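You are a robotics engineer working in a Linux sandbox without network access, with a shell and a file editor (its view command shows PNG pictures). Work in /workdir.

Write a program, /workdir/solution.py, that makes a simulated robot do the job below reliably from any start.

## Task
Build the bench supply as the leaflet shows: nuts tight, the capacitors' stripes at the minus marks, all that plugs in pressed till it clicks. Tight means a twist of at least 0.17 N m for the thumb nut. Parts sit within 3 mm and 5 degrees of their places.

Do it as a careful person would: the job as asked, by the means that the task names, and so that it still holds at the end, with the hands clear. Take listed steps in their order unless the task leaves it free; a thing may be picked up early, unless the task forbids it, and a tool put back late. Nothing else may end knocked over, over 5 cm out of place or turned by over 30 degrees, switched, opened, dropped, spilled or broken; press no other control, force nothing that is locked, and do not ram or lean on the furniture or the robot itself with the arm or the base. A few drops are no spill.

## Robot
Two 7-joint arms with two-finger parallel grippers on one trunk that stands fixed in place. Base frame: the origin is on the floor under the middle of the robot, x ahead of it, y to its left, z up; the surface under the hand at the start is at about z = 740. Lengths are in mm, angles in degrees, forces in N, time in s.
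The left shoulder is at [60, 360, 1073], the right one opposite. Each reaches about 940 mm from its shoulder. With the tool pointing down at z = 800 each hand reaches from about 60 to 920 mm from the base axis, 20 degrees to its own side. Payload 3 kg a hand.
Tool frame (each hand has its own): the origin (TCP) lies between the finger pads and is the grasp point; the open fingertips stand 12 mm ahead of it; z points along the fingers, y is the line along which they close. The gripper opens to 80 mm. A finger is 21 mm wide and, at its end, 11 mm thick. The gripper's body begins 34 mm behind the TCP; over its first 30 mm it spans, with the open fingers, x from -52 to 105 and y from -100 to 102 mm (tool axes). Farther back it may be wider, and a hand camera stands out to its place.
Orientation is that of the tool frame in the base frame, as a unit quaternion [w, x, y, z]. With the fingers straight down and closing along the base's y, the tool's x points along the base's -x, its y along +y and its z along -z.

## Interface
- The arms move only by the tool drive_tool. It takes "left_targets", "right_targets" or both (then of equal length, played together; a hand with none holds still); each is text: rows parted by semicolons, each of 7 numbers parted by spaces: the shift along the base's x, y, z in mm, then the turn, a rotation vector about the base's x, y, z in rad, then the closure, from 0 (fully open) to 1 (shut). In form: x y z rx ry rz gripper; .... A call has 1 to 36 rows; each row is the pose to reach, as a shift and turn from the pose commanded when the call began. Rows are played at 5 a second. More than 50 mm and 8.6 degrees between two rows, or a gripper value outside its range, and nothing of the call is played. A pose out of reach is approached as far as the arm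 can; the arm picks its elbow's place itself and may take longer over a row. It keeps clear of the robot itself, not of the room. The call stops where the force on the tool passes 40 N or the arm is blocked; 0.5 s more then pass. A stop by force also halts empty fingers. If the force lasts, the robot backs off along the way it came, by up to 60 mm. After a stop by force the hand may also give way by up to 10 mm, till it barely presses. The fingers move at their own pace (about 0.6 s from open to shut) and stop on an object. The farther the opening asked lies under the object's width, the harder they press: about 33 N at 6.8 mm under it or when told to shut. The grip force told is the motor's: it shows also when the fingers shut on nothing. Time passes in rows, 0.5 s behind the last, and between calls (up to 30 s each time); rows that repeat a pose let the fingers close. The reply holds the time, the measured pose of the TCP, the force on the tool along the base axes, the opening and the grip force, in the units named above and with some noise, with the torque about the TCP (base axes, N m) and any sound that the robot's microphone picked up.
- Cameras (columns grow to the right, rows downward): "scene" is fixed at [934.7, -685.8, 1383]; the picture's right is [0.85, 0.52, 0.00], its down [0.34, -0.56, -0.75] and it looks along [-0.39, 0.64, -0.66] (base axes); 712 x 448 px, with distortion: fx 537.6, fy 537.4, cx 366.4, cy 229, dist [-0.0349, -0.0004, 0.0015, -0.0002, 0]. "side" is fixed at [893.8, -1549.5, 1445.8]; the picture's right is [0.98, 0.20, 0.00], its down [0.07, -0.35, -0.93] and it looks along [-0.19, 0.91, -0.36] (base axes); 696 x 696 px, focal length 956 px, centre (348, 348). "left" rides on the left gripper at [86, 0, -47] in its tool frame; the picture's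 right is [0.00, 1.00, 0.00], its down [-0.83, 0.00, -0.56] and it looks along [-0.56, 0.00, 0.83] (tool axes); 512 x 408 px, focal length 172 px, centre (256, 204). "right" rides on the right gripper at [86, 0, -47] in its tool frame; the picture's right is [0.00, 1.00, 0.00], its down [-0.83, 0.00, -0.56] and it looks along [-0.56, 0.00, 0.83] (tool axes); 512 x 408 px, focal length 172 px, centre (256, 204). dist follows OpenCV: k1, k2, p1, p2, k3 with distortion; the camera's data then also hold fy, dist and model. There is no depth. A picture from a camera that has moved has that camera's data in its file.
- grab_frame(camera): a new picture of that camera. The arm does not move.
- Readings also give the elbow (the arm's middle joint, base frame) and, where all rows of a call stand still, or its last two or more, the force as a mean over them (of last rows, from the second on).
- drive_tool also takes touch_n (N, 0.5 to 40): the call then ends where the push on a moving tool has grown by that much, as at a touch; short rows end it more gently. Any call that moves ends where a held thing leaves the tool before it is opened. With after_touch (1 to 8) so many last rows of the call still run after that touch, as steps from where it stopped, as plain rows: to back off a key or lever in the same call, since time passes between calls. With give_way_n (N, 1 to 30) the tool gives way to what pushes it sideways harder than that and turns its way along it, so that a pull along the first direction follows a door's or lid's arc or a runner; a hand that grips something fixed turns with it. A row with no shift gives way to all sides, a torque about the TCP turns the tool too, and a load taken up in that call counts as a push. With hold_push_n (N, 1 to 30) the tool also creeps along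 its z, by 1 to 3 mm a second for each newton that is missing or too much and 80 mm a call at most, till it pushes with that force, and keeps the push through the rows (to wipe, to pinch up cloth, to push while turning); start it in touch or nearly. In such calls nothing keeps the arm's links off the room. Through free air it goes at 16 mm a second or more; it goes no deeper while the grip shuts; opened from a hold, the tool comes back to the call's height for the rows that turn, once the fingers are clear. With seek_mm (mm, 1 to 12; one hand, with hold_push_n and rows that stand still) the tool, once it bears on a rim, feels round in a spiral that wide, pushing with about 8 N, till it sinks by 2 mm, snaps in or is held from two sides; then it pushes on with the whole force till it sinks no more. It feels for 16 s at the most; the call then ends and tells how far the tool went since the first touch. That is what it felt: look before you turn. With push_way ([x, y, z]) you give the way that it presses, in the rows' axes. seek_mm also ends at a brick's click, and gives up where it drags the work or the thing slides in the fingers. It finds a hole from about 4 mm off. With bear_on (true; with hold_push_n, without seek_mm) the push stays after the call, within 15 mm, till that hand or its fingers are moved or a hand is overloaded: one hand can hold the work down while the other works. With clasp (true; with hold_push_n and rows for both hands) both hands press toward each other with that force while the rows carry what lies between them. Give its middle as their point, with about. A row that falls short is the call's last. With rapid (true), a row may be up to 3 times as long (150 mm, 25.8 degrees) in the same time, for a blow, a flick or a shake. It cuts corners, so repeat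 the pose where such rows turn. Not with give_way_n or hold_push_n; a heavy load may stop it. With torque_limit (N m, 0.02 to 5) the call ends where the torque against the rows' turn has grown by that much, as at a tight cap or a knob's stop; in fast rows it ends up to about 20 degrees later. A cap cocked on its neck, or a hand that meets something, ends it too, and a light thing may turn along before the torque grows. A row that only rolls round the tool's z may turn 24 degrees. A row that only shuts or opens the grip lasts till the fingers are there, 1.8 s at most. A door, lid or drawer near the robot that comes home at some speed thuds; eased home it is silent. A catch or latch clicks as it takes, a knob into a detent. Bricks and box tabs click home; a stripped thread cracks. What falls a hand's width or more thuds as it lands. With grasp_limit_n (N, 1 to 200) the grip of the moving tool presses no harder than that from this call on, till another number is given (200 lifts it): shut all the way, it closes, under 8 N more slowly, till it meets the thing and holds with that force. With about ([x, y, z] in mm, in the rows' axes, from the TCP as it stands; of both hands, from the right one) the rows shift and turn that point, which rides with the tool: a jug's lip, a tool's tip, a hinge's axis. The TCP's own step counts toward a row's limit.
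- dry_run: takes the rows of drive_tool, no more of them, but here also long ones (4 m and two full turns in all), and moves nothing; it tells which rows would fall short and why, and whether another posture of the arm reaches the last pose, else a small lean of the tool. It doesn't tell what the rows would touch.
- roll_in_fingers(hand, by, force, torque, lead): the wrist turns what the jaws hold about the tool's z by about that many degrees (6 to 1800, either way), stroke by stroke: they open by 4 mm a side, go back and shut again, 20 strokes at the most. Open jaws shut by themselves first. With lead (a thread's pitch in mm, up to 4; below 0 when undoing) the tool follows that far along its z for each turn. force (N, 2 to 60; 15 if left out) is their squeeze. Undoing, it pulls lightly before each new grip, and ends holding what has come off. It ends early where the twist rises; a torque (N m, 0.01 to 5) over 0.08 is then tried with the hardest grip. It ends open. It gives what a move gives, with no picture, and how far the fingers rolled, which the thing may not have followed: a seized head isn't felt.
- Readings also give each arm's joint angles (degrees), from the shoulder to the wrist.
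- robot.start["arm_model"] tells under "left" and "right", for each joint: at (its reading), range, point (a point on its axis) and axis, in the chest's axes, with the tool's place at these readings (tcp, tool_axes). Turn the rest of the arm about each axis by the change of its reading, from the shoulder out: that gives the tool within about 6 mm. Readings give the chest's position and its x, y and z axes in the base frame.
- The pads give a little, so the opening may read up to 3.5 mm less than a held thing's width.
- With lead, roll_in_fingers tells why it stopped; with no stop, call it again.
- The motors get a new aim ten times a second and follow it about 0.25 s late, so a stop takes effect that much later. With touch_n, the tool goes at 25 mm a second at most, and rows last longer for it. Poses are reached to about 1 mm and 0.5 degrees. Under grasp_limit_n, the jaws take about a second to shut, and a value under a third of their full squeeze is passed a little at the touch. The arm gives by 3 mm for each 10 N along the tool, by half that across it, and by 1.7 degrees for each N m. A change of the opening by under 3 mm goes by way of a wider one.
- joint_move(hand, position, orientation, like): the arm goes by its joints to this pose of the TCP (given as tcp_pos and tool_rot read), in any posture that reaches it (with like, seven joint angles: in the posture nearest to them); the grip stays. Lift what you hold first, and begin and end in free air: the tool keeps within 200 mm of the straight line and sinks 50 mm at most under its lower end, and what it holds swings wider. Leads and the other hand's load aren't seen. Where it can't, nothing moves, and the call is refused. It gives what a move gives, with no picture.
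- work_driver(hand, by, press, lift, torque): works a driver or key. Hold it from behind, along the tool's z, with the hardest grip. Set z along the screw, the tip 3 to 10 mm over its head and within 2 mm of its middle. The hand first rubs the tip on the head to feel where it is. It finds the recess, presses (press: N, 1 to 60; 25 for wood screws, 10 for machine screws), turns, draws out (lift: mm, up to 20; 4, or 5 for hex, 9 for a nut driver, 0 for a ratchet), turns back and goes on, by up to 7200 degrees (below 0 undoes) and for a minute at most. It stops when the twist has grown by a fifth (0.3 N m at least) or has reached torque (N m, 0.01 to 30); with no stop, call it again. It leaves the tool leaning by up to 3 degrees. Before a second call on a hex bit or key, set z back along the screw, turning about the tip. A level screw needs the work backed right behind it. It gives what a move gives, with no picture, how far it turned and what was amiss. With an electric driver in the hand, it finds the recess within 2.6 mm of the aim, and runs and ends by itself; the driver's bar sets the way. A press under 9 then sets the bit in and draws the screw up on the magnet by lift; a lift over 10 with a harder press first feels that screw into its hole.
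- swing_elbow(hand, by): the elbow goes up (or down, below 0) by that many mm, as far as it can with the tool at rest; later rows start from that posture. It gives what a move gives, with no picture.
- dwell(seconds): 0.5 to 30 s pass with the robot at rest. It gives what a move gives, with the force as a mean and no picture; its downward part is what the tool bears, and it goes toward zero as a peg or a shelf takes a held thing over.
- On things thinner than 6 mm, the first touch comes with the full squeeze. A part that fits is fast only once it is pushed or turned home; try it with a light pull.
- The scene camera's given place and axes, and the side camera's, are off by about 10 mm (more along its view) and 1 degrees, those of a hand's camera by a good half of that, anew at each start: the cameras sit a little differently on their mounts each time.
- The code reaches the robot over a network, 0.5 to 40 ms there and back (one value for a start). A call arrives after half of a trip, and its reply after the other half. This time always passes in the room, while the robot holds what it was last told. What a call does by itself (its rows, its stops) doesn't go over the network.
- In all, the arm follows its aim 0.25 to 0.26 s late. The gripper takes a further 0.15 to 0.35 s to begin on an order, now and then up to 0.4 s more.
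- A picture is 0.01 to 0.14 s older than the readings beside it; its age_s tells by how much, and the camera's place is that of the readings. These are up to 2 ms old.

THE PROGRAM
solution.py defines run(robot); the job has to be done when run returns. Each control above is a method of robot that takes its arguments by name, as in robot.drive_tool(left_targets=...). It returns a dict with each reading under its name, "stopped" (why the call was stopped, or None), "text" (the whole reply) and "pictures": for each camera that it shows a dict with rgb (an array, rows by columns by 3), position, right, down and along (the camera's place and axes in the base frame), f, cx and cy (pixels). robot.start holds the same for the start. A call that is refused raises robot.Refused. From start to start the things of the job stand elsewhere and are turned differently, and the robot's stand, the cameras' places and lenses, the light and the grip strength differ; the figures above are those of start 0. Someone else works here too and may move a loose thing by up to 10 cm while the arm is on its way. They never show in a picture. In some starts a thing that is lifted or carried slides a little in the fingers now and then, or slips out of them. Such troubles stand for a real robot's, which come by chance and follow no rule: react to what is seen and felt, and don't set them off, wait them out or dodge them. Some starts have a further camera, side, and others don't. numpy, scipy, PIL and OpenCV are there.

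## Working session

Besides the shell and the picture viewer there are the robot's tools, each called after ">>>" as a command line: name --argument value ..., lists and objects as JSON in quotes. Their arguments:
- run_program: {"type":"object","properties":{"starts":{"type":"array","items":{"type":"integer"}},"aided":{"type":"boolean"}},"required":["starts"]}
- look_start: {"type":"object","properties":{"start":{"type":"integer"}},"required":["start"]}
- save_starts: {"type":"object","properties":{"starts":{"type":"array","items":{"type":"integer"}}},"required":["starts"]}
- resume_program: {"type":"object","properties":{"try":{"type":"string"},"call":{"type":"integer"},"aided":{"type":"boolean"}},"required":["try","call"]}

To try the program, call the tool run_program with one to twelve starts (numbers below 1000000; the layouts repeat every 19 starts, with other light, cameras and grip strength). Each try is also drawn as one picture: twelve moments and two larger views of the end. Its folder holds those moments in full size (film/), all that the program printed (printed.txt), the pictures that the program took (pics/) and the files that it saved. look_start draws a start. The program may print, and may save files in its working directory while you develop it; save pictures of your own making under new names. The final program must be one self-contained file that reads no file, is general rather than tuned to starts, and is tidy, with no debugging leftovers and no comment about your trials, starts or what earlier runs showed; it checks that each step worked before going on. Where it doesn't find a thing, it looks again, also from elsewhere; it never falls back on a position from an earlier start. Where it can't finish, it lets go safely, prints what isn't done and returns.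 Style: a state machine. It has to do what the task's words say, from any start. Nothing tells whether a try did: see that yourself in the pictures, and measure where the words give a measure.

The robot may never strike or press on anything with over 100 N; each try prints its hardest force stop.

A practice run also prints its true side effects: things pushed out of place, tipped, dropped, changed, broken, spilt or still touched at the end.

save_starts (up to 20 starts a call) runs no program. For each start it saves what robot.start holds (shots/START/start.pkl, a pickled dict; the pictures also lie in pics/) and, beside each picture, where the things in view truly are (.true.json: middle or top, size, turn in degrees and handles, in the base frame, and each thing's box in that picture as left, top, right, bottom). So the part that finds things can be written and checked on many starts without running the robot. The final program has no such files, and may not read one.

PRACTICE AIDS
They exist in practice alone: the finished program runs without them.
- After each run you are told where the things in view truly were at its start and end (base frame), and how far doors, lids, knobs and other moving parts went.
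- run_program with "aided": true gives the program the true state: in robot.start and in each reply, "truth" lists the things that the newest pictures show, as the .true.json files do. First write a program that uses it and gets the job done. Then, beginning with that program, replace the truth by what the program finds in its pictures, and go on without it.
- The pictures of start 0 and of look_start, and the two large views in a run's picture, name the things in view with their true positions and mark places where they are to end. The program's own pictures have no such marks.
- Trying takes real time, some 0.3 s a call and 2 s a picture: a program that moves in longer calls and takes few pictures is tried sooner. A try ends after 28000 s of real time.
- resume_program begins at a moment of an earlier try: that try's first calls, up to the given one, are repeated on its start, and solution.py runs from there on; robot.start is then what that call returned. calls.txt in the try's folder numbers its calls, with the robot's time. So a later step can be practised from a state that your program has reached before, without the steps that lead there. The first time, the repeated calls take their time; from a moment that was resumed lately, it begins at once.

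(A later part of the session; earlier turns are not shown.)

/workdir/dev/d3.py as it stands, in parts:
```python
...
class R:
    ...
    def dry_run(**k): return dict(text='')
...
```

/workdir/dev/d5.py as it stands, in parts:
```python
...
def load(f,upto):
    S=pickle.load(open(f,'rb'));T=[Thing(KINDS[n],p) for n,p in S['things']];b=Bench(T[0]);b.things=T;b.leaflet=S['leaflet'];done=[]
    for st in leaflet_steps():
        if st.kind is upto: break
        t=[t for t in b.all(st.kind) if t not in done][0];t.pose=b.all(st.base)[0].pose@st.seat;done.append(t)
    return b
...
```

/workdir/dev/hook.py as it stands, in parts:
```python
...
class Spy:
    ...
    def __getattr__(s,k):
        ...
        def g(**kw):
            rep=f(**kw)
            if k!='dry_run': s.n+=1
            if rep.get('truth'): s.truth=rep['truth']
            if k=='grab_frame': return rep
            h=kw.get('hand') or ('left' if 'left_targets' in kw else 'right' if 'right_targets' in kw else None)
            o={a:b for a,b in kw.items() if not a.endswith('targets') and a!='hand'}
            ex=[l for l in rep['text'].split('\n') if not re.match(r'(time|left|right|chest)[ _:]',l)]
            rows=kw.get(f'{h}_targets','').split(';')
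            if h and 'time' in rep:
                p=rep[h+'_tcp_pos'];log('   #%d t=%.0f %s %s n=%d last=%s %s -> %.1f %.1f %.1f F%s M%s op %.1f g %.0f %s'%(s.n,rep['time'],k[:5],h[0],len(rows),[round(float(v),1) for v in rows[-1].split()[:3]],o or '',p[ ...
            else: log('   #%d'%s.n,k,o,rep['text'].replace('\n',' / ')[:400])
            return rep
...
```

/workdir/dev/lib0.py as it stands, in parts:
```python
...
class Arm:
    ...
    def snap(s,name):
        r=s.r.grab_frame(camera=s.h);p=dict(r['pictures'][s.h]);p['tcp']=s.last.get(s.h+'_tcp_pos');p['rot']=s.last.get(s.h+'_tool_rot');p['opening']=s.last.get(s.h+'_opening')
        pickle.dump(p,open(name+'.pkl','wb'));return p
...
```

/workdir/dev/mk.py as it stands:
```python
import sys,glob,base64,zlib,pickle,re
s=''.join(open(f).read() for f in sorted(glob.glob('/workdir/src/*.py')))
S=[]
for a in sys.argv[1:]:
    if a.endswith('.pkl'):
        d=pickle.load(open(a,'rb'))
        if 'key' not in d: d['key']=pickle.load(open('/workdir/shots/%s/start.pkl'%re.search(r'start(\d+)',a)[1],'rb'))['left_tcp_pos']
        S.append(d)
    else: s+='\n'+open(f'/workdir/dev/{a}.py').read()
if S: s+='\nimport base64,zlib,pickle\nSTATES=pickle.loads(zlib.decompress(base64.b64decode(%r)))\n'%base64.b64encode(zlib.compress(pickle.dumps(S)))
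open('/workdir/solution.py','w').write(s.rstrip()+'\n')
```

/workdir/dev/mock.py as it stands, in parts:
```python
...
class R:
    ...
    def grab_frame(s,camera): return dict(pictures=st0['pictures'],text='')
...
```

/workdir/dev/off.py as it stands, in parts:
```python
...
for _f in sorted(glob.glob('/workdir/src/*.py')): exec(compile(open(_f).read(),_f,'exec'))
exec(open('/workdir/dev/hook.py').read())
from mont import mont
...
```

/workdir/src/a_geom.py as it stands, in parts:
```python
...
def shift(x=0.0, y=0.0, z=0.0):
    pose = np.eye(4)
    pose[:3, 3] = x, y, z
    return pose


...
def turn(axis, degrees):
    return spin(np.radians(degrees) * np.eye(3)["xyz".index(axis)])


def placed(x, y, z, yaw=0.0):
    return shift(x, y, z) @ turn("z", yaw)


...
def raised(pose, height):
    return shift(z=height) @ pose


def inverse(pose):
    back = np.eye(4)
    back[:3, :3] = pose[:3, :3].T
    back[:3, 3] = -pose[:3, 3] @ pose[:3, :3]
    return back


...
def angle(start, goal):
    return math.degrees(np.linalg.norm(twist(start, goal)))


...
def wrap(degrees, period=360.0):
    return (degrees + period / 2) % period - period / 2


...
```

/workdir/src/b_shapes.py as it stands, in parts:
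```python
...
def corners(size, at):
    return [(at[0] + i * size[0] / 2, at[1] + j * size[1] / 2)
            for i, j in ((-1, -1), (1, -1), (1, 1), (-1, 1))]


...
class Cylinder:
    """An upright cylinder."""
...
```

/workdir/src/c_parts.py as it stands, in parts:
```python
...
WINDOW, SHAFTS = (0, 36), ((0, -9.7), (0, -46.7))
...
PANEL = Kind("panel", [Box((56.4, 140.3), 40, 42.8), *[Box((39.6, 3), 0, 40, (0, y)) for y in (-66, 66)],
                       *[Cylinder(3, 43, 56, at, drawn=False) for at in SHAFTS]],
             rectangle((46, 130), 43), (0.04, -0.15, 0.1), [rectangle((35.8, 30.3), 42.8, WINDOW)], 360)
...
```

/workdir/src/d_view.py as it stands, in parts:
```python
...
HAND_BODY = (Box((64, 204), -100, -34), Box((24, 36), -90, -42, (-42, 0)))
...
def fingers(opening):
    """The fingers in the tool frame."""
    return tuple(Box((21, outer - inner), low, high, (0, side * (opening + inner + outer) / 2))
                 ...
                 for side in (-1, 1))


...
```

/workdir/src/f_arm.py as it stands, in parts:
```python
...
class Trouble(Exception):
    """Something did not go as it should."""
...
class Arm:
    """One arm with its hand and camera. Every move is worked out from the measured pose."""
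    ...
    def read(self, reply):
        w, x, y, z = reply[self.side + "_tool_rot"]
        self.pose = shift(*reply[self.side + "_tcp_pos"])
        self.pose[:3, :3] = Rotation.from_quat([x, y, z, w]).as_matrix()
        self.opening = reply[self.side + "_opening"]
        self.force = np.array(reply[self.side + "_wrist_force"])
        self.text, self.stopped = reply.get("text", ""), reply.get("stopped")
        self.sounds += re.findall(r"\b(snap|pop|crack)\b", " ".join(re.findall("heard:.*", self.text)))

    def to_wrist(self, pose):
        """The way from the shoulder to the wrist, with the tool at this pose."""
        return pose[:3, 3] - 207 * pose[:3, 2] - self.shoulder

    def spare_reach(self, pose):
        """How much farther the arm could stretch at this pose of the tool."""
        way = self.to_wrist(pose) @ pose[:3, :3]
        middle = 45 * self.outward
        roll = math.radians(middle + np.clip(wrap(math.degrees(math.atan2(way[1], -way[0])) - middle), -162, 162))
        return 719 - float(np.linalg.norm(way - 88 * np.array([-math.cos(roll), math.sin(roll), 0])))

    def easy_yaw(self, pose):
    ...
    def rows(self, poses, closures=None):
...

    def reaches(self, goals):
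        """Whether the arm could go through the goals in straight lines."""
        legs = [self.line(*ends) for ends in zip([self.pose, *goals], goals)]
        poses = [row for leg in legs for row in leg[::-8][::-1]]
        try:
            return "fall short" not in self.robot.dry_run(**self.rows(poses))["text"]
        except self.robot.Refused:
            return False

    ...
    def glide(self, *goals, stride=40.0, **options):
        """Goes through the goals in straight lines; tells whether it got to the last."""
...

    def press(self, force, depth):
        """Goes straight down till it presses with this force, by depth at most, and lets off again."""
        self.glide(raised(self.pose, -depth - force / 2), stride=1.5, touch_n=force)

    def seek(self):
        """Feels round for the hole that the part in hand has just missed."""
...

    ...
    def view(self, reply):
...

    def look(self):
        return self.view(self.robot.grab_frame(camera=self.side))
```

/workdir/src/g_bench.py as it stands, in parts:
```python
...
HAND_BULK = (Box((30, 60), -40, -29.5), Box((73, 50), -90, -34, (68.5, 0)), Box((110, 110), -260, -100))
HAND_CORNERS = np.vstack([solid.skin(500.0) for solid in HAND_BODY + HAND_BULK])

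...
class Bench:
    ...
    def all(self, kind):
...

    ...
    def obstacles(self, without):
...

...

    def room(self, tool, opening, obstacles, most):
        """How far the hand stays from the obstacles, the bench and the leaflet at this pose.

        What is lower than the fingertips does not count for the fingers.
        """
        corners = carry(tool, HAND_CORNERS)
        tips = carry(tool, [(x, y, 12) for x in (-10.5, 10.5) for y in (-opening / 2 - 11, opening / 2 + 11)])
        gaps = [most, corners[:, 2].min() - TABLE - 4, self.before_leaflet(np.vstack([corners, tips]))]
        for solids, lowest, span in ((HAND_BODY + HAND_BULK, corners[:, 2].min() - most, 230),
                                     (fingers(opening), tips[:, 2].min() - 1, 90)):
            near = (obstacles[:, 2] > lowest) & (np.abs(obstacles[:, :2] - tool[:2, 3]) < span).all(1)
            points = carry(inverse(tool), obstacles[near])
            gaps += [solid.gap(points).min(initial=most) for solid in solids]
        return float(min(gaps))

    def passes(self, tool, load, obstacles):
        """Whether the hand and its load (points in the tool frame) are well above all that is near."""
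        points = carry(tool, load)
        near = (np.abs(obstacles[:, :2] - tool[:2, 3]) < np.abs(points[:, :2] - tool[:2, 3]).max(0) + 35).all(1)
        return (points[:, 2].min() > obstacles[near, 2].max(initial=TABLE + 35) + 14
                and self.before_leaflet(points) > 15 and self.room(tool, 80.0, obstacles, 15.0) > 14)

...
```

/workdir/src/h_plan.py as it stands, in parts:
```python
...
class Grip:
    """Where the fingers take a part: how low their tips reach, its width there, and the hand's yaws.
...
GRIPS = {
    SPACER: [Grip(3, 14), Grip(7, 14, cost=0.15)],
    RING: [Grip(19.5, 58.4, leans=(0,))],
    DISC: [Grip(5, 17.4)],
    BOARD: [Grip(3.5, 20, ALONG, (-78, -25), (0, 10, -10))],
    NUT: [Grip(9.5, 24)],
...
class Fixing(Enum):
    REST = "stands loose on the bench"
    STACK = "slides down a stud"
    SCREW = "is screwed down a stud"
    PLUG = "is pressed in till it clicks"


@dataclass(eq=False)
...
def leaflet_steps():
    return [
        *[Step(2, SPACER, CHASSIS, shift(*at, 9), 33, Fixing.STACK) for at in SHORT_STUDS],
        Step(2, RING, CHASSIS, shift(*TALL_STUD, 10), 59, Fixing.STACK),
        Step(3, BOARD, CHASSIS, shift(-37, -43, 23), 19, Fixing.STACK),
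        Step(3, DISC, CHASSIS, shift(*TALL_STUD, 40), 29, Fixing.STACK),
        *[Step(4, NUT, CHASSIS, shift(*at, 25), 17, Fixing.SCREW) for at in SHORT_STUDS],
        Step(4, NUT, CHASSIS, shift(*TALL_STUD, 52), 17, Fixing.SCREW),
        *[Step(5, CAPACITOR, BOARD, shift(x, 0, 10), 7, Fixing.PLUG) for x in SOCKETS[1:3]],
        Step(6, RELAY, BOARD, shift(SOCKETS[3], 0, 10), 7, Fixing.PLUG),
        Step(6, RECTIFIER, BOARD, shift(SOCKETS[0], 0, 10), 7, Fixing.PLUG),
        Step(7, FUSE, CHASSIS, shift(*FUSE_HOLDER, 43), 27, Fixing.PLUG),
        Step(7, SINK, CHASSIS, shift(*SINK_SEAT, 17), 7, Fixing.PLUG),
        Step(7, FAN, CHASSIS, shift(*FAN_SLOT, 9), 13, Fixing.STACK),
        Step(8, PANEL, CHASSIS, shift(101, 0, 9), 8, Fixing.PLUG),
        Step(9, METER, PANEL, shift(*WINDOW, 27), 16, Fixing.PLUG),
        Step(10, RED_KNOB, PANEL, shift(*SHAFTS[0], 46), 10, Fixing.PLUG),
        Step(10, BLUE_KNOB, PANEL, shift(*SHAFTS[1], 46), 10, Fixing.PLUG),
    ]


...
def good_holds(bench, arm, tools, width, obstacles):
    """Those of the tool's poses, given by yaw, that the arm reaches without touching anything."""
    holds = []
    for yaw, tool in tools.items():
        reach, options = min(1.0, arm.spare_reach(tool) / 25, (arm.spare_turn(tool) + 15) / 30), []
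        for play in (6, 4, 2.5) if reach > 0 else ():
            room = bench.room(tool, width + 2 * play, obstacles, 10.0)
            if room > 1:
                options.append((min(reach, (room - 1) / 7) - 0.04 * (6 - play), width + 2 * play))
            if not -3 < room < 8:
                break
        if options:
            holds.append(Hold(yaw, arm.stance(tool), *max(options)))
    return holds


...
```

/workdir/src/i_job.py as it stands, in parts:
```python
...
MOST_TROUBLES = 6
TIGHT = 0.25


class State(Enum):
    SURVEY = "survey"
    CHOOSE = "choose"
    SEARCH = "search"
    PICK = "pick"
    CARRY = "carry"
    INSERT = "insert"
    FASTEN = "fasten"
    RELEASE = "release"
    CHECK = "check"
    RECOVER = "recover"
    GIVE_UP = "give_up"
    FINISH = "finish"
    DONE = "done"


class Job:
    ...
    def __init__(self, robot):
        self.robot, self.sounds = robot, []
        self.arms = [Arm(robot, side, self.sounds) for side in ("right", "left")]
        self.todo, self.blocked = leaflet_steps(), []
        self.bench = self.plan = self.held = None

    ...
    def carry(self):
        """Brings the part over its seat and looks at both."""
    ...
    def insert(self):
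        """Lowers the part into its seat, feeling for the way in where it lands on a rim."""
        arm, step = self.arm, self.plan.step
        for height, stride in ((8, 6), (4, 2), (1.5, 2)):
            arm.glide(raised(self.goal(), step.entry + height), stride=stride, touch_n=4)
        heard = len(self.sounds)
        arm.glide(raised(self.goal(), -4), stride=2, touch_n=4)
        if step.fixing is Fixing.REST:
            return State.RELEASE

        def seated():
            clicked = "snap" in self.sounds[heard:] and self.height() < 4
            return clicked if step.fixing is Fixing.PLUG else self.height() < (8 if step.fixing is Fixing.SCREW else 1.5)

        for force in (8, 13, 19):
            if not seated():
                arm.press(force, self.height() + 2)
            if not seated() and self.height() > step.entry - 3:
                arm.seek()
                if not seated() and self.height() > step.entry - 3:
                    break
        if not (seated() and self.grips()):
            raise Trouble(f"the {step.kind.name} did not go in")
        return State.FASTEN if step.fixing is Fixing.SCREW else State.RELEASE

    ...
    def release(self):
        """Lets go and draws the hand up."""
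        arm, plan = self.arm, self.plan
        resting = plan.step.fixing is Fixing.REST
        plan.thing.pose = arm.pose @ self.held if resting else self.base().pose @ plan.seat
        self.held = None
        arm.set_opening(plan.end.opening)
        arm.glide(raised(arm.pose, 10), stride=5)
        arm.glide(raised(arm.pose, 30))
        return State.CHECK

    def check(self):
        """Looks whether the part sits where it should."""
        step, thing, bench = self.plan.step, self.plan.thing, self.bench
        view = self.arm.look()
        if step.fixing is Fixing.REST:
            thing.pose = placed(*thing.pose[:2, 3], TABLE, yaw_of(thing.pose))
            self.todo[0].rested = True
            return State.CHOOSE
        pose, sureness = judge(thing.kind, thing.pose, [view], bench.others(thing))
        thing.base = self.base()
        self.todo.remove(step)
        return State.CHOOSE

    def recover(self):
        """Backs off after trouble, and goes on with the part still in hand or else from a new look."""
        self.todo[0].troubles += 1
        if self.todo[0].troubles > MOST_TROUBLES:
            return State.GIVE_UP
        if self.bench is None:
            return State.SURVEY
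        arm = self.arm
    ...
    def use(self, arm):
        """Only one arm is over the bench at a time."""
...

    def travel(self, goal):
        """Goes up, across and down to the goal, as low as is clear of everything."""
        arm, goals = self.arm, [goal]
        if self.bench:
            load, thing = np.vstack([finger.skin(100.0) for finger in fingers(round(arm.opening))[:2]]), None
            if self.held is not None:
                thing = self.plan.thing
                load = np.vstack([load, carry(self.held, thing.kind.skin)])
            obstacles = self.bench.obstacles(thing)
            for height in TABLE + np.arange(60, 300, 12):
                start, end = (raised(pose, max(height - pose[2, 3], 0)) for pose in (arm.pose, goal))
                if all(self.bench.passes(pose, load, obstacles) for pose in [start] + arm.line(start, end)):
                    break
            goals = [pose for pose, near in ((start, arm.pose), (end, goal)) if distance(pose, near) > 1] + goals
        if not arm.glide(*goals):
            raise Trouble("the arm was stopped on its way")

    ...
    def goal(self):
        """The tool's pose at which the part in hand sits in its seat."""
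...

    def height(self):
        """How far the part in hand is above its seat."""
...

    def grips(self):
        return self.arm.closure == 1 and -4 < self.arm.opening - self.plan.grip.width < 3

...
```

View /workdir/dev/a.png

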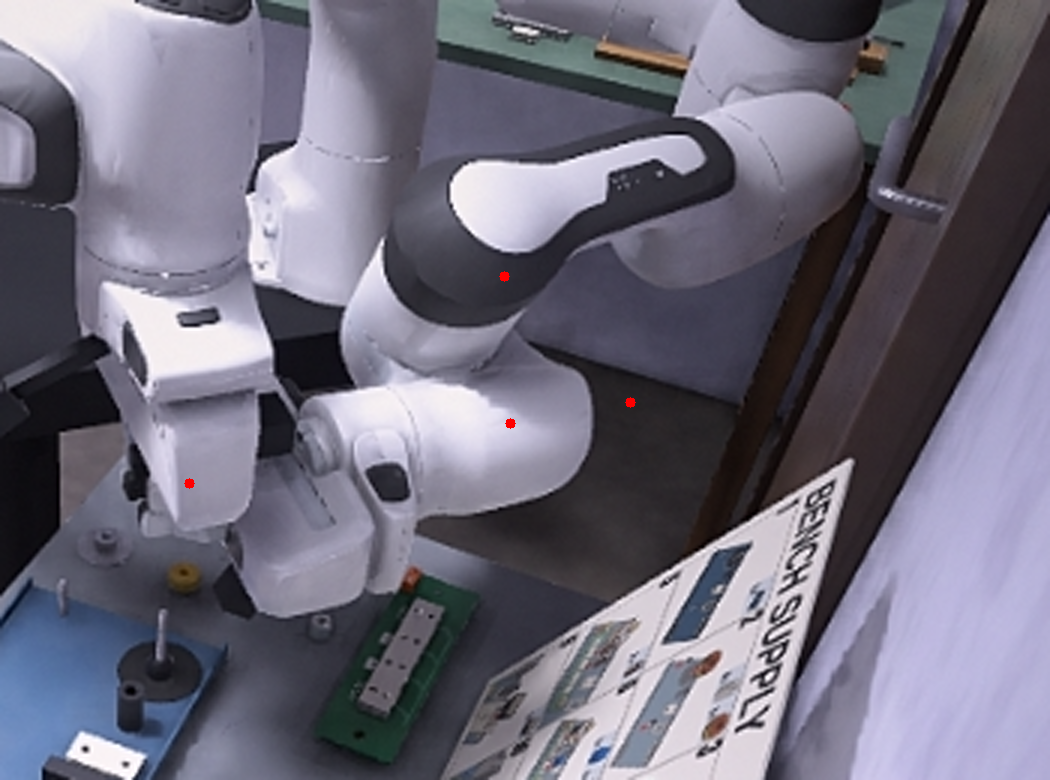

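```bash
cd /workdir
python3 - <<'EOF'
p='src/f_arm.py';s=open(p).read()
s=s.replace('''    def spare_reach(self, pose):
        """How much farther the arm could stretch at this pose of the tool."""
        way = self.to_wrist(pose) @ pose[:3, :3]
        middle = 45 * self.outward
        roll = math.radians(middle + np.clip(wrap(math.degrees(math.atan2(way[1], -way[0])) - middle), -162, 162))
        return 719 - float(np.linalg.norm(way - 88 * np.array([-math.cos(roll), math.sin(roll), 0])))
''','''    def wrist(self, pose):
        """About where the wrist's cross joint is, which sits off the tool's axis; z is that joint's axis."""
        way = self.to_wrist(pose) @ pose[:3, :3]
        middle = 45 * self.outward
        roll = middle + np.clip(wrap(math.degrees(math.atan2(way[1], -way[0])) - middle), -162, 162)
        return pose @ placed(0, 0, -207, -roll) @ shift(88) @ turn("x", 90)

    def spare_reach(self, pose):
        """How much farther the arm could stretch at this pose of the tool."""
        return 719 - float(np.linalg.norm(self.wrist(pose)[:3, 3] - self.shoulder))
''')
s=s.replace('''        self.text, self.stopped = reply.get("text", ""), reply.get("stopped")
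        self.sounds += re.findall(r"\\b(snap|pop|crack)\\b", " ".join(re.findall("heard:.*", self.text)))
''','''        self.text, self.stopped = reply.get("text", ""), reply.get("stopped")
        self.listen(reply)

    def listen(self, reply):
        self.sounds += re.findall(r"\\b(snap|pop)\\b", " ".join(re.findall("heard:.*", reply.get("text", ""))))
        return reply
''')
s=s.replace('self.view(self.robot.grab_frame(camera=self.side))','self.view(self.listen(self.robot.grab_frame(camera=self.side)))')
s=s.replace('not in self.robot.dry_run(**self.rows(poses))["text"]','not in self.listen(self.robot.dry_run(**self.rows(poses)))["text"]')
open(p,'w').write(s)

p='src/g_bench.py';s=open(p).read()
s=s.replace('''HAND_CORNERS =''','''WRIST = Cylinder(62, -60, 132)
HAND_CORNERS =''')
s=s.replace('def room(self, tool, opening, obstacles, most):','def room(self, arm, tool, opening, obstacles, most):')
s=s.replace('''        for solids, lowest, span in ((HAND_BODY + HAND_BULK, corners[:, 2].min() - most, 230),
                                     (fingers(opening), tips[:, 2].min() - 1, 90)):
            near = (obstacles[:, 2] > lowest) & (np.abs(obstacles[:, :2] - tool[:2, 3]) < span).all(1)
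            points = carry(inverse(tool), obstacles[near])
''','''        wrist = arm.wrist(tool)
        for solids, pose, lowest, span in ((HAND_BODY + HAND_BULK, tool, corners[:, 2].min() - most, 230),
                                           (fingers(opening), tool, tips[:, 2].min() - 1, 90),
                                           ((WRIST,), wrist, wrist[2, 3] - 100 - most, 170)):
            near = (obstacles[:, 2] > lowest) & (np.abs(obstacles[:, :2] - pose[:2, 3]) < span).all(1)
            points = carry(inverse(pose), obstacles[near])
''')
s=s.replace('def passes(self, tool, load, obstacles):','def passes(self, arm, tool, load, obstacles):').replace('self.room(tool, 80.0','self.room(arm, tool, 80.0')
open(p,'w').write(s)

p='src/h_plan.py';s=open(p).read()
s=s.replace('bench.room(tool,','bench.room(arm, tool,')
s=s.replace('''    PLUG = "is pressed in till it clicks"
''','''    PLUG = "is pressed in till it clicks"
    CLIP = "is set in its window and pushed home"
''').replace('shift(*WINDOW, 27), 16, Fixing.PLUG','shift(*WINDOW, 27), 16, Fixing.CLIP').replace('STACK = "slides down a stud"','STACK = "slides into its place"')
s=s.rstrip()+'''


def fingertip_on(bench, arms, thing):
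    """An arm and a pose with its shut fingertips on top of the thing, or None."""
    obstacles, (x, y) = bench.obstacles(thing), GRIPS[thing.kind][0].at
    top = Grip(thing.kind.face[0, 2], 0, at=(x, y))
    for lean, arm in itertools.product((0, -17, -31), arms):
        tools = {yaw: thing.pose @ top.pose(yaw, lean) for yaw in range(0, 360, 30)}
        holds = [hold for hold in good_holds(bench, arm, tools, 0, obstacles) if hold.ease > 0.5]
        if holds:
            return arm, min((tools[hold.yaw] for hold in holds), key=lambda tool: angle(tool, arm.pose))
    return None


'''
open(p,'w').write(s)

p='src/i_job.py';s=open(p).read()
s=s.replace('self.bench.passes(pose, load','self.bench.passes(arm, pose, load')
s=s.replace('''    CHECK = "check"
''','''    PRESS = "press"
    CHECK = "check"
''')
s=s.replace('self.todo, self.blocked = leaflet_steps(), []','self.todo, self.blocked, self.plugged = leaflet_steps(), [], []')
a=s.index('        heard = len(self.sounds)\n');b=s.index('        if not (seated() and self.grips()):')
s=s[:a]+'''        clicks, floor = self.clicks(), 3 if step.fixing is Fixing.CLIP else -4
        arm.glide(raised(self.goal(), floor), stride=2, touch_n=4)
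        if step.fixing is Fixing.REST:
            return State.RELEASE

        def seated():
            return (self.height() < SEATED[step.fixing]
                    and (step.fixing is not Fixing.PLUG or self.clicks() > clicks))

        for force in (8, 13, 19):
            if not seated():
                arm.press(force, self.height() - floor + (force / 2 if floor < 0 else 0))
            if not seated() and self.height() > step.entry - 3:
                arm.seek()
                if not seated() and self.height() > step.entry - 3:
                    break
'''+s[b:]
s=s.replace('''TIGHT = 0.25
''','''TIGHT = 0.25
# How far above its seat a part may still be when it has gone in.
SEATED = {Fixing.STACK: 1.5, Fixing.SCREW: 8, Fixing.PLUG: 4, Fixing.CLIP: 6}
''')
s=s.replace('''        arm.glide(raised(arm.pose, 30))
        return State.CHECK
''','''        arm.glide(raised(arm.pose, 30))
        if plan.step.fixing in (Fixing.PLUG, Fixing.CLIP):
            self.plugged.append(plan.thing)
        return State.PRESS if self.clicks() < len(self.plugged) else State.CHECK

    def press(self):
        """Pushes on what is plugged in, the latest first, till every catch has been heard to take."""
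        for thing in self.plugged[::-1]:
            found = fingertip_on(self.bench, self.arms, thing)
            if found:
                self.use(found[0])
                arm, tool = found
                arm.closure = 1.0
                self.travel(raised(tool, 20))
                arm.glide(raised(tool, 6), stride=5, touch_n=4)
                for force in (4, 9, 15):
                    if self.clicks() < len(self.plugged):
                        arm.press(force, arm.pose[2, 3] - tool[2, 3] + 2 + force / 2)
                arm.glide(raised(arm.pose, 30), stride=10)
            if self.clicks() >= len(self.plugged):
                return State.CHECK
        raise Trouble("a catch has not clicked")
''')
s=s.replace('''    def grips(self):''','''    def clicks(self):
        """How many catches have taken and not let go again."""
        return self.sounds.count("snap") - self.sounds.count("pop")

    def grips(self):''')
open(p,'w').write(s)
p='src/f_arm.py';s=open(p).read()
s=s.replace("self.glide(raised(self.pose, -depth - force / 2), stride=1.5","self.glide(raised(self.pose, -depth), stride=1.5")
open(p,'w').write(s)
p='dev/hook.py';s=open(p).read()
s=s.replace("            if h and 'time' in rep:\n","            if h and 'time' in rep:\n                print(h,rep[h+'_tcp_pos'],rep[h+'_tool_rot'],rep[h+'_joint angles'],rep[h+'_elbow'],file=open('joints.txt','a'))\n")
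open(p,'w').write(s)
EOF
cat dev/d3.py; ls dev/b_*; OMP_NUM_THREADS=1 python3 - <<'EOF'
exec(open('/workdir/dev/off.py').read())
st=pickle.load(open('shots/3/start.pkl','rb'))
class R: start=st
a=Arm(R,'left',[]);print(a.wrist(a.pose).round(2),st['arm_model']['left']['point'][4])
EOF
```

```text
exec(open('/workdir/dev/off.py').read())
import time
class R:
    start=pickle.load(open('shots/1/start.pkl','rb'));Refused=KeyError
    def dry_run(**k): return dict(text='')
for f in sys.argv[1:]:
    S=pickle.load(open(f,'rb'));T=[Thing(KINDS[e[0]],e[1]) for e in S['things']]
    j=Job(R);b=j.bench=Bench(T[0]);b.things=T;b.leaflet=S['leaflet'];o=[];t0=time.time()
    for t in b.all(CAPACITOR): t.pose=placed(*t.pose[:3,3],-45)
    for a in j.arms: a.pose=a.home
    while j.todo:
        st=j.todo[0]
        try: j.choose()
        except Trouble: o.append('%s NONE'%st.kind.name[:4]);t=b.loose(st.kind)[0];t.base=b.all(st.base)[0];t.pose=t.base.pose@st.seat;j.todo.pop(0);continue
        p=j.plan;t=p.thing;o.append('%s%s %s%.2f%s%s%s'%('REST-' if p.step is not st else '',st.kind.name[:4],p.arm.side[0],p.score,'/%d'%p.lean if p.lean else '','^%d'%p.grip.tip if p.grip.cost else '','s%d'%p.grip.skew if p.grip.skew else ''))
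        if abs(t.pose[2,3]-TABLE)<1: b.cleared.append(t.pose[:3,3])
        t.pose=j.base().pose@p.seat;p.arm.pose=t.pose@p.grasp
        if p.step is st: t.base=j.base();j.todo.pop(0)
        else: st.rested=True
    print(f[6:-4],'%.0fs'%(time.time()-t0),'; '.join(o))
dev/b_005_start10.pkl
dev/b_005_start4.pkl
dev/b_014_start0.pkl
dev/b_014_start2.pkl
dev/b_014_start5.pkl
dev/b_014_start8.pkl
[[-9.4000e-01  0.0000e+00 -3.5000e-01  4.7237e+02]
 [ 3.5000e-01  0.0000e+00 -9.4000e-01  2.0437e+02]
 [ 0.0000e+00 -1.0000e+00 -0.0000e+00  1.2074e+03]
 [ 0.0000e+00  0.0000e+00  0.0000e+00  1.0000e+00]] [472.5, 204.6, 134.5]
```

```bash
cd /workdir && ls && ls src dev runs | head -150 && wc -l src/*.py
```

```text
dev
pics
runs
shots
solution.py
src
start0
dev:
a.png
b.png
b_005_start10.pkl
b_005_start4.pkl
b_014_start0.pkl
b_014_start2.pkl
b_014_start5.pkl
b_014_start8.pkl
ba.py
crop.py
d1.py
d2.py
d3.py
d4.py
d5.py
e3.py
e4.py
e5.py
geo.py
hook.py
leaf.py
lg.sh
lg2.sh
lib0.py
m1.png
m2.png
meas.py
meas2.py
meas3.py
meas4.py
mk.py
mock.py
mont.py
o1.py
off.py
s1.pkl
src_bak1
src_bak2
tab.py
trace.py
tri.py
x1.py
x2.py
x20.py
x3.py
x4.py
x5.py
x6.py
xl.py

runs:
002_start1
003_start0
004_start0
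004_start1
004_start2
005_start10
005_start13
005_start15
005_start17
005_start18
005_start3
005_start4
005_start7
005_start8
006_start8
007_start1
007_start15
008_start1
009_start1
010_start1
011_start1
012_start1
013_start1
014_start0
014_start2
014_start5
014_start8
015_start0
015_start1
015_start4
015_start8
016_start0
016_start1
016_start4
016_start8
017_start0
017_start2
017_start3
017_start5
018_start0
018_start2
018_start3
018_start5

src:
a_geom.py
b_shapes.py
c_parts.py
d_view.py
e_find.py
f_arm.py
g_bench.py
h_plan.py
i_job.py
  108 src/a_geom.py
  100 src/b_shapes.py
  108 src/c_parts.py
  185 src/d_view.py
  139 src/e_find.py
  139 src/f_arm.py
  127 src/g_bench.py
  176 src/h_plan.py
  402 src/i_job.py
 1484 total
```

```bash
cd /workdir && cat src/a_geom.py src/b_shapes.py src/c_parts.py
```

```text
"""Builds the bench supply: a state machine that finds, picks, sets and checks each part."""
import itertools
import math
import re
from dataclasses import dataclass, field
from enum import Enum
from functools import cache, cached_property

import cv2
import numpy as np
from scipy.optimize import least_squares
from scipy.spatial.transform import Rotation

TABLE = 740.0
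UP = np.array([0.0, 0.0, 1.0])


# ---------------------------------------------------------------- poses (4 x 4, mm, degrees)

def shift(x=0.0, y=0.0, z=0.0):
    pose = np.eye(4)
    pose[:3, 3] = x, y, z
    return pose


def spin(vector):
    pose = np.eye(4)
    pose[:3, :3] = Rotation.from_rotvec(vector).as_matrix()
    return pose


def turn(axis, degrees):
    return spin(np.radians(degrees) * np.eye(3)["xyz".index(axis)])


def placed(x, y, z, yaw=0.0):
    return shift(x, y, z) @ turn("z", yaw)


def moved(values):
    """A shift along and a turn about the three axes."""
    return shift(*values[:3]) @ spin(np.radians(values[3:]))


def raised(pose, height):
    return shift(z=height) @ pose


def inverse(pose):
    back = np.eye(4)
    back[:3, :3] = pose[:3, :3].T
    back[:3, 3] = -pose[:3, 3] @ pose[:3, :3]
    return back


def carry(pose, points):
    return np.asarray(points, float) @ pose[:3, :3].T + pose[:3, 3]


def twist(start, goal):
    """The turn from start to goal, as a rotation vector in the base frame."""
    return Rotation.from_matrix(goal[:3, :3] @ start[:3, :3].T).as_rotvec()


def angle(start, goal):
    return math.degrees(np.linalg.norm(twist(start, goal)))


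def distance(start, goal):
    return float(np.linalg.norm(goal[:3, 3] - start[:3, 3]))


def off_line(point, start, end):
    """How far the point is from the line that runs from start to end."""
    way = end - start
    return float(np.linalg.norm(start + way * np.clip((point - start) @ way / (way @ way + 1e-9), 0, 1) - point))


def between(start, goal, share):
    pose = spin(twist(start, goal) * share) @ start
    pose[:3, 3] = start[:3, 3] + (goal[:3, 3] - start[:3, 3]) * share
    return pose


def yaw_of(pose):
    return math.degrees(math.atan2(pose[1, 0] - pose[0, 1], pose[0, 0] + pose[1, 1]))


def tilt_of(pose):
    return math.degrees(math.acos(np.clip(pose[2, 2], -1, 1)))


def wrap(degrees, period=360.0):
    return (degrees + period / 2) % period - period / 2


def pointing_down(yaw, lean=0.0):
    """Fingers down and leaning ahead by lean; the camera is behind them, looking toward yaw."""
    return turn("z", yaw) @ turn("y", 180 - lean)


def heading_of(tool):
    """The yaw and lean that pointing_down would take for this pose of a tool."""
    yaw = math.degrees(math.atan2(-tool[0, 1], tool[1, 1]))
    ahead = (turn("z", -yaw) @ tool)[:3, 2]
    return yaw, math.degrees(math.atan2(ahead[0], -ahead[2]))


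# ---------------------------------------------------------------- shapes

def segment(start, end, spacing=3.0):
    start, end = np.array(start, float), np.array(end, float)
    length = np.linalg.norm(end - start)
    count = int(np.clip(length / spacing, 3, 16))
    along = (np.arange(count)[:, None] + 1) / (count + 1)
    return np.hstack([start + (end - start) * along, np.tile((end - start) / length, (count, 1))])


def circle(radius, z, at=(0, 0)):
    a = np.linspace(0, 2 * np.pi, int(np.clip(radius * 3, 12, 40)), endpoint=False)
    cos, sin = np.cos(a), np.sin(a)
    return np.c_[at[0] + radius * cos, at[1] + radius * sin, 0 * a + z, -sin, cos, 0 * a]


def corners(size, at):
    return [(at[0] + i * size[0] / 2, at[1] + j * size[1] / 2)
            for i, j in ((-1, -1), (1, -1), (1, 1), (-1, 1))]


def rectangle(size, z, at=(0, 0)):
    c = corners(size, at)
    return np.vstack([segment((*c[i - 1], z), (*c[i], z)) for i in range(4)])


class Box:
    """An upright box. Edges are rows of a point and its tangent."""

    def __init__(self, size, low, high, at=(0, 0), drawn=True):
        self.size, self.low, self.high, self.at, self.drawn = size, low, high, at, drawn
        self.middle = np.array([*at, (low + high) / 2])
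        self.half = np.array([*size, high - low]) / 2
        self.lines = np.vstack([rectangle(size, low, at), rectangle(size, high, at)]
                               + [segment((*c, low), (*c, high)) for c in corners(size, at)
                                  if high - low > 5])

    def edges(self, eye):
        return self.lines

    def hides(self, points, rays, margin):
        near = (self.middle - self.half - margin - points) / rays
        far = (self.middle + self.half + margin - points) / rays
        return np.maximum(np.minimum(near, far).max(1), 0) < np.minimum(np.maximum(near, far).min(1), 1)

    def gap(self, points):
        out = np.abs(points - self.middle) - self.half
        return np.linalg.norm(np.maximum(out, 0), axis=1) + np.minimum(out.max(1), 0)

    def skin(self, spacing):
        axes = [np.linspace(-h, h, math.ceil(2 * h / spacing) + 1) for h in self.half]
        grid = np.stack(np.meshgrid(*axes), -1).reshape(-1, 3)
        return self.middle + grid[(np.abs(grid) > self.half - 1e-6).any(1)]


class Cylinder:
    """An upright cylinder."""

    def __init__(self, radius, low, high, at=(0, 0), drawn=True):
        self.radius, self.low, self.high, self.at, self.drawn = radius, low, high, at, drawn
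        self.lines = np.vstack([circle(radius, low, at), circle(radius, high, at)])

    def edges(self, eye):
        way = eye[:2] - self.at
        if self.high - self.low < 5 or np.hypot(*way) <= self.radius:
            return self.lines
        bearing, spread = math.atan2(way[1], way[0]), math.acos(self.radius / np.hypot(*way))
        sides = [self.at + self.radius * np.array([math.cos(a), math.sin(a)])
                 for a in (bearing - spread, bearing + spread)]
        return np.vstack([self.lines] + [segment((*s, self.low), (*s, self.high), 2) for s in sides])

    def hides(self, points, rays, margin):
        flat = points[:, :2] - self.at
        a, b = (rays[:, :2] ** 2).sum(1), (flat * rays[:, :2]).sum(1)
        square = b * b - a * ((flat ** 2).sum(1) - (self.radius + margin) ** 2)
        root = np.sqrt(np.maximum(square, 0))
        low = (self.low - margin - points[:, 2]) / rays[:, 2]
        high = (self.high + margin - points[:, 2]) / rays[:, 2]
        enter = np.maximum(np.maximum((-b - root) / a, np.minimum(low, high)), 0)
        return (square > 0) & (enter < np.minimum(np.minimum((root - b) / a, np.maximum(low, high)), 1))

    def gap(self, points):
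        out = np.c_[np.linalg.norm(points[:, :2] - self.at, axis=1) - self.radius,
                    np.maximum(self.low - points[:, 2], points[:, 2] - self.high)]
        return np.linalg.norm(np.maximum(out, 0), axis=1) + np.minimum(out.max(1), 0)

    def skin(self, spacing):
        heights = np.linspace(self.low, self.high, math.ceil((self.high - self.low) / spacing) + 1)
        return np.vstack([circle(self.radius, z, self.at)[:, :3] for z in heights])


def hidden(solids, points, eye, margin):
    rays = eye - points
    rays[np.abs(rays) < 1e-6] = 1e-6
    out = np.zeros(len(points), bool)
    for solid in solids:
        out |= solid.hides(points, rays, margin)
    return out


# ---------------------------------------------------------------- the parts

@dataclass(eq=False)
class Kind:
    """A part's shape about the middle of the face it sits on; x runs along the chassis.

    face holds points of its top that have its colour: log red/green, log blue/green and log
    brightness, all against the bench. It looks the same again when turned by period (0: round).
    """
    name: str
    solids: list
    face: np.ndarray
    colour: tuple
    marks: list = field(default_factory=list)
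    period: float = 0.0

    def edges(self, eye):
        return np.vstack([s.edges(eye) for s in self.solids if s.drawn] + self.marks)

    @cached_property
    def skin(self):
        return np.vstack([solid.skin(4.0) for solid in self.solids])

    @cached_property
    def outline(self):
        """The level edges that show from straight above."""
        edges = np.vstack([s.lines[s.lines[:, 2] == s.high] for s in self.solids if s.drawn] + self.marks)
        return edges[~hidden(self.solids, edges[:, :3], 1e4 * UP, -0.25)]

    @cached_property
    def stands(self):
        """Whether it can stand on the bench, having no pins."""
        return self.skin[:, 2].min() > -1

    @cached_property
    def radius(self):
        return float(np.linalg.norm(self.skin[:, :2], axis=1).max())


@dataclass(eq=False)
class Thing:
    """A part in the room. Once it is built in, base is the thing that it sits on."""
    kind: Kind
    pose: np.ndarray
    base: "Thing" = None

    def skin(self):
        return carry(self.pose, self.kind.skin)

    def gap(self, points):
        local = carry(inverse(self.pose), points)
        return np.min([solid.gap(local) for solid in self.kind.solids], axis=0)


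def pins(spread):
    return [Cylinder(1.5, -7, 0, (0, y), drawn=False) for y in (-spread, spread)]


TALL_STUD, SHORT_STUDS = (-95, 44), ((-117, -43), (43, -43))
FUSE_HOLDER, SINK_SEAT, FAN_SLOT = (-42, 45), (-3, 45), (43, 45)
PANEL_SLOTS = ((101, -66), (101, 66))
SOCKETS = (-45, -15, 14, 44)
WINDOW, SHAFTS = (0, 36), ((0, -9.7), (0, -46.7))
WHITE, WOOD = (0.03, -0.07, 0.25), (0.28, -0.42, 0.0)

CHASSIS = Kind("chassis", [
    Box((270, 154.4), 6.5, 9), *[Box((270, 2.8), 6.5, 18, (0, y)) for y in (-78.6, 78.6)],
    Cylinder(3, 9, 69, TALL_STUD), *[Cylinder(2.5, 9, 42, at) for at in SHORT_STUDS],
    Cylinder(8.8, 9, 43, FUSE_HOLDER), Box((24.1, 48.1), 9, 17, SINK_SEAT),
    Box((22.2, 52), 9, 22, FAN_SLOT), *[Box((52, 12), 9, 17, at) for at in PANEL_SLOTS]],
    rectangle((150, 40), 9, (-10, -20)), (-0.26, 0.2, -0.3), [circle(30, 9.4, TALL_STUD)], 360)
BOARD = Kind("board", [Box((186, 56), 0, 2), Box((116.2, 22.2), 2, 10), Box((20, 9), 2, 11, (-78, -22))],
             rectangle((130, 50), 2), (-0.62, -0.32, -1.0),
             [circle(3.4, 2, (x, 0)) for x in (-80, 80)]
             + [circle(2.5, 10, (x, y)) for x in SOCKETS for y in (-5, 5)], 360)
PANEL = Kind("panel", [Box((56.4, 140.3), 40, 42.8), *[Box((39.6, 3), 0, 40, (0, y)) for y in (-66, 66)],
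                       *[Cylinder(3, 43, 56, at, drawn=False) for at in SHAFTS]],
             rectangle((46, 130), 43), (0.04, -0.15, 0.1), [rectangle((35.8, 30.3), 42.8, WINDOW)], 360)
LOW_RACK = Kind("low rack", [Box((150, 42), 0, 11)], rectangle((130, 34), 11), WOOD, [], 180)
HIGH_RACK = Kind("high rack", [Box((150, 60), 0, 32)], rectangle((80, 46), 32), WOOD, [], 180)
TEST_RIG = Kind("test rig", [Box((99, 92), 12, 46), Box((136, 113), 0, 12, drawn=False)],
                rectangle((88, 80), 46), (0.0, 0.12, -0.8), [], 180)
SPACER = Kind("spacer", [Cylinder(7, 0, 14)], circle(5.2, 14), WHITE, [circle(3.4, 13.7)])
RING = Kind("transformer", [Cylinder(29.2, 7, 24), Cylinder(24, 0, 30, drawn=False)],
            circle(20, 30), (0.55, -0.45, -0.3))
DISC = Kind("clamp disc", [Cylinder(21.8, 0, 2), Cylinder(8.7, 2, 12)], circle(16, 2), WHITE, [circle(4, 11.7)])
NUT = Kind("thumb nut", [Cylinder(12, 7, 15.6), Cylinder(8, 0, 7, drawn=False)],
           circle(7.5, 15.6), (0.22, -0.78, -0.2), [circle(3.5, 15.6)])
CAPACITOR = Kind("capacitor", [Cylinder(10.9, 0.5, 34.5), *pins(5)], circle(5, 34.5), (0.02, 0.0, 0.1),
                 [circle(8.8, 34.7)])
RECTIFIER = Kind("rectifier", [Box((19.6, 21.4), 0.3, 13.7), *pins(5)], circle(7, 13.7), (-0.02, 0.09, -0.5), [], 180)
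RELAY = Kind("relay", [Box((19.6, 25.6), 0.3, 21.7), *pins(5)], circle(6, 21.7), (-0.69, 0.39, 0.05), [], 180)
FUSE = Kind("fuse carrier", [Cylinder(8.2, 0, 12.8), Cylinder(4, -27, 0, drawn=False)],
            circle(4, 12.8), (0.1, -0.88, 0.1))
SINK = Kind("heat sink", [Box((29.8, 49.8), 0, 44.7, drawn=False), *pins(15),
                          *[Box((29.8, 1.5), 0, 44.7, (0, y)) for y in (-24.15, 24.15)]],
            rectangle((1, 40), 44.7), (0.0, 0.0, 0.0),
            [segment((3 * x, 6.04 * fin + y, 44.7), (14.9 * x, 6.04 * fin + y, 44.7))
             for x in (-1, 1) for y in (-0.75, 0.75) for fin in range(-3, 4)]
            + [segment((x, 6.04 * fin + 1, 44.7), (x, 6.04 * fin + 5, 44.7))
               for x in (-2.5, 2.5) for fin in range(-4, 4)], 180)
FAN = Kind("fan", [Box((12, 41), 0, 41)], rectangle((4, 30), 41), (0.0, 0.12, -1.0), [], 180)
METER = Kind("meter", [Box((42.7, 37), 16, 28.3), Box((33.5, 28), 0, 16)], circle(11, 28.3), WHITE,
             [rectangle((37.3, 30.2), 28.4)], 180)
RED_KNOB = Kind("red knob", [Cylinder(10.1, 0.5, 16.6)], circle(6, 16.6), (1.2, 0.0, -0.55))
BLUE_KNOB = Kind("blue knob", [Cylinder(10.1, 0.5, 16.6)], circle(6, 16.6), (-0.5, 0.6, -0.45))
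```

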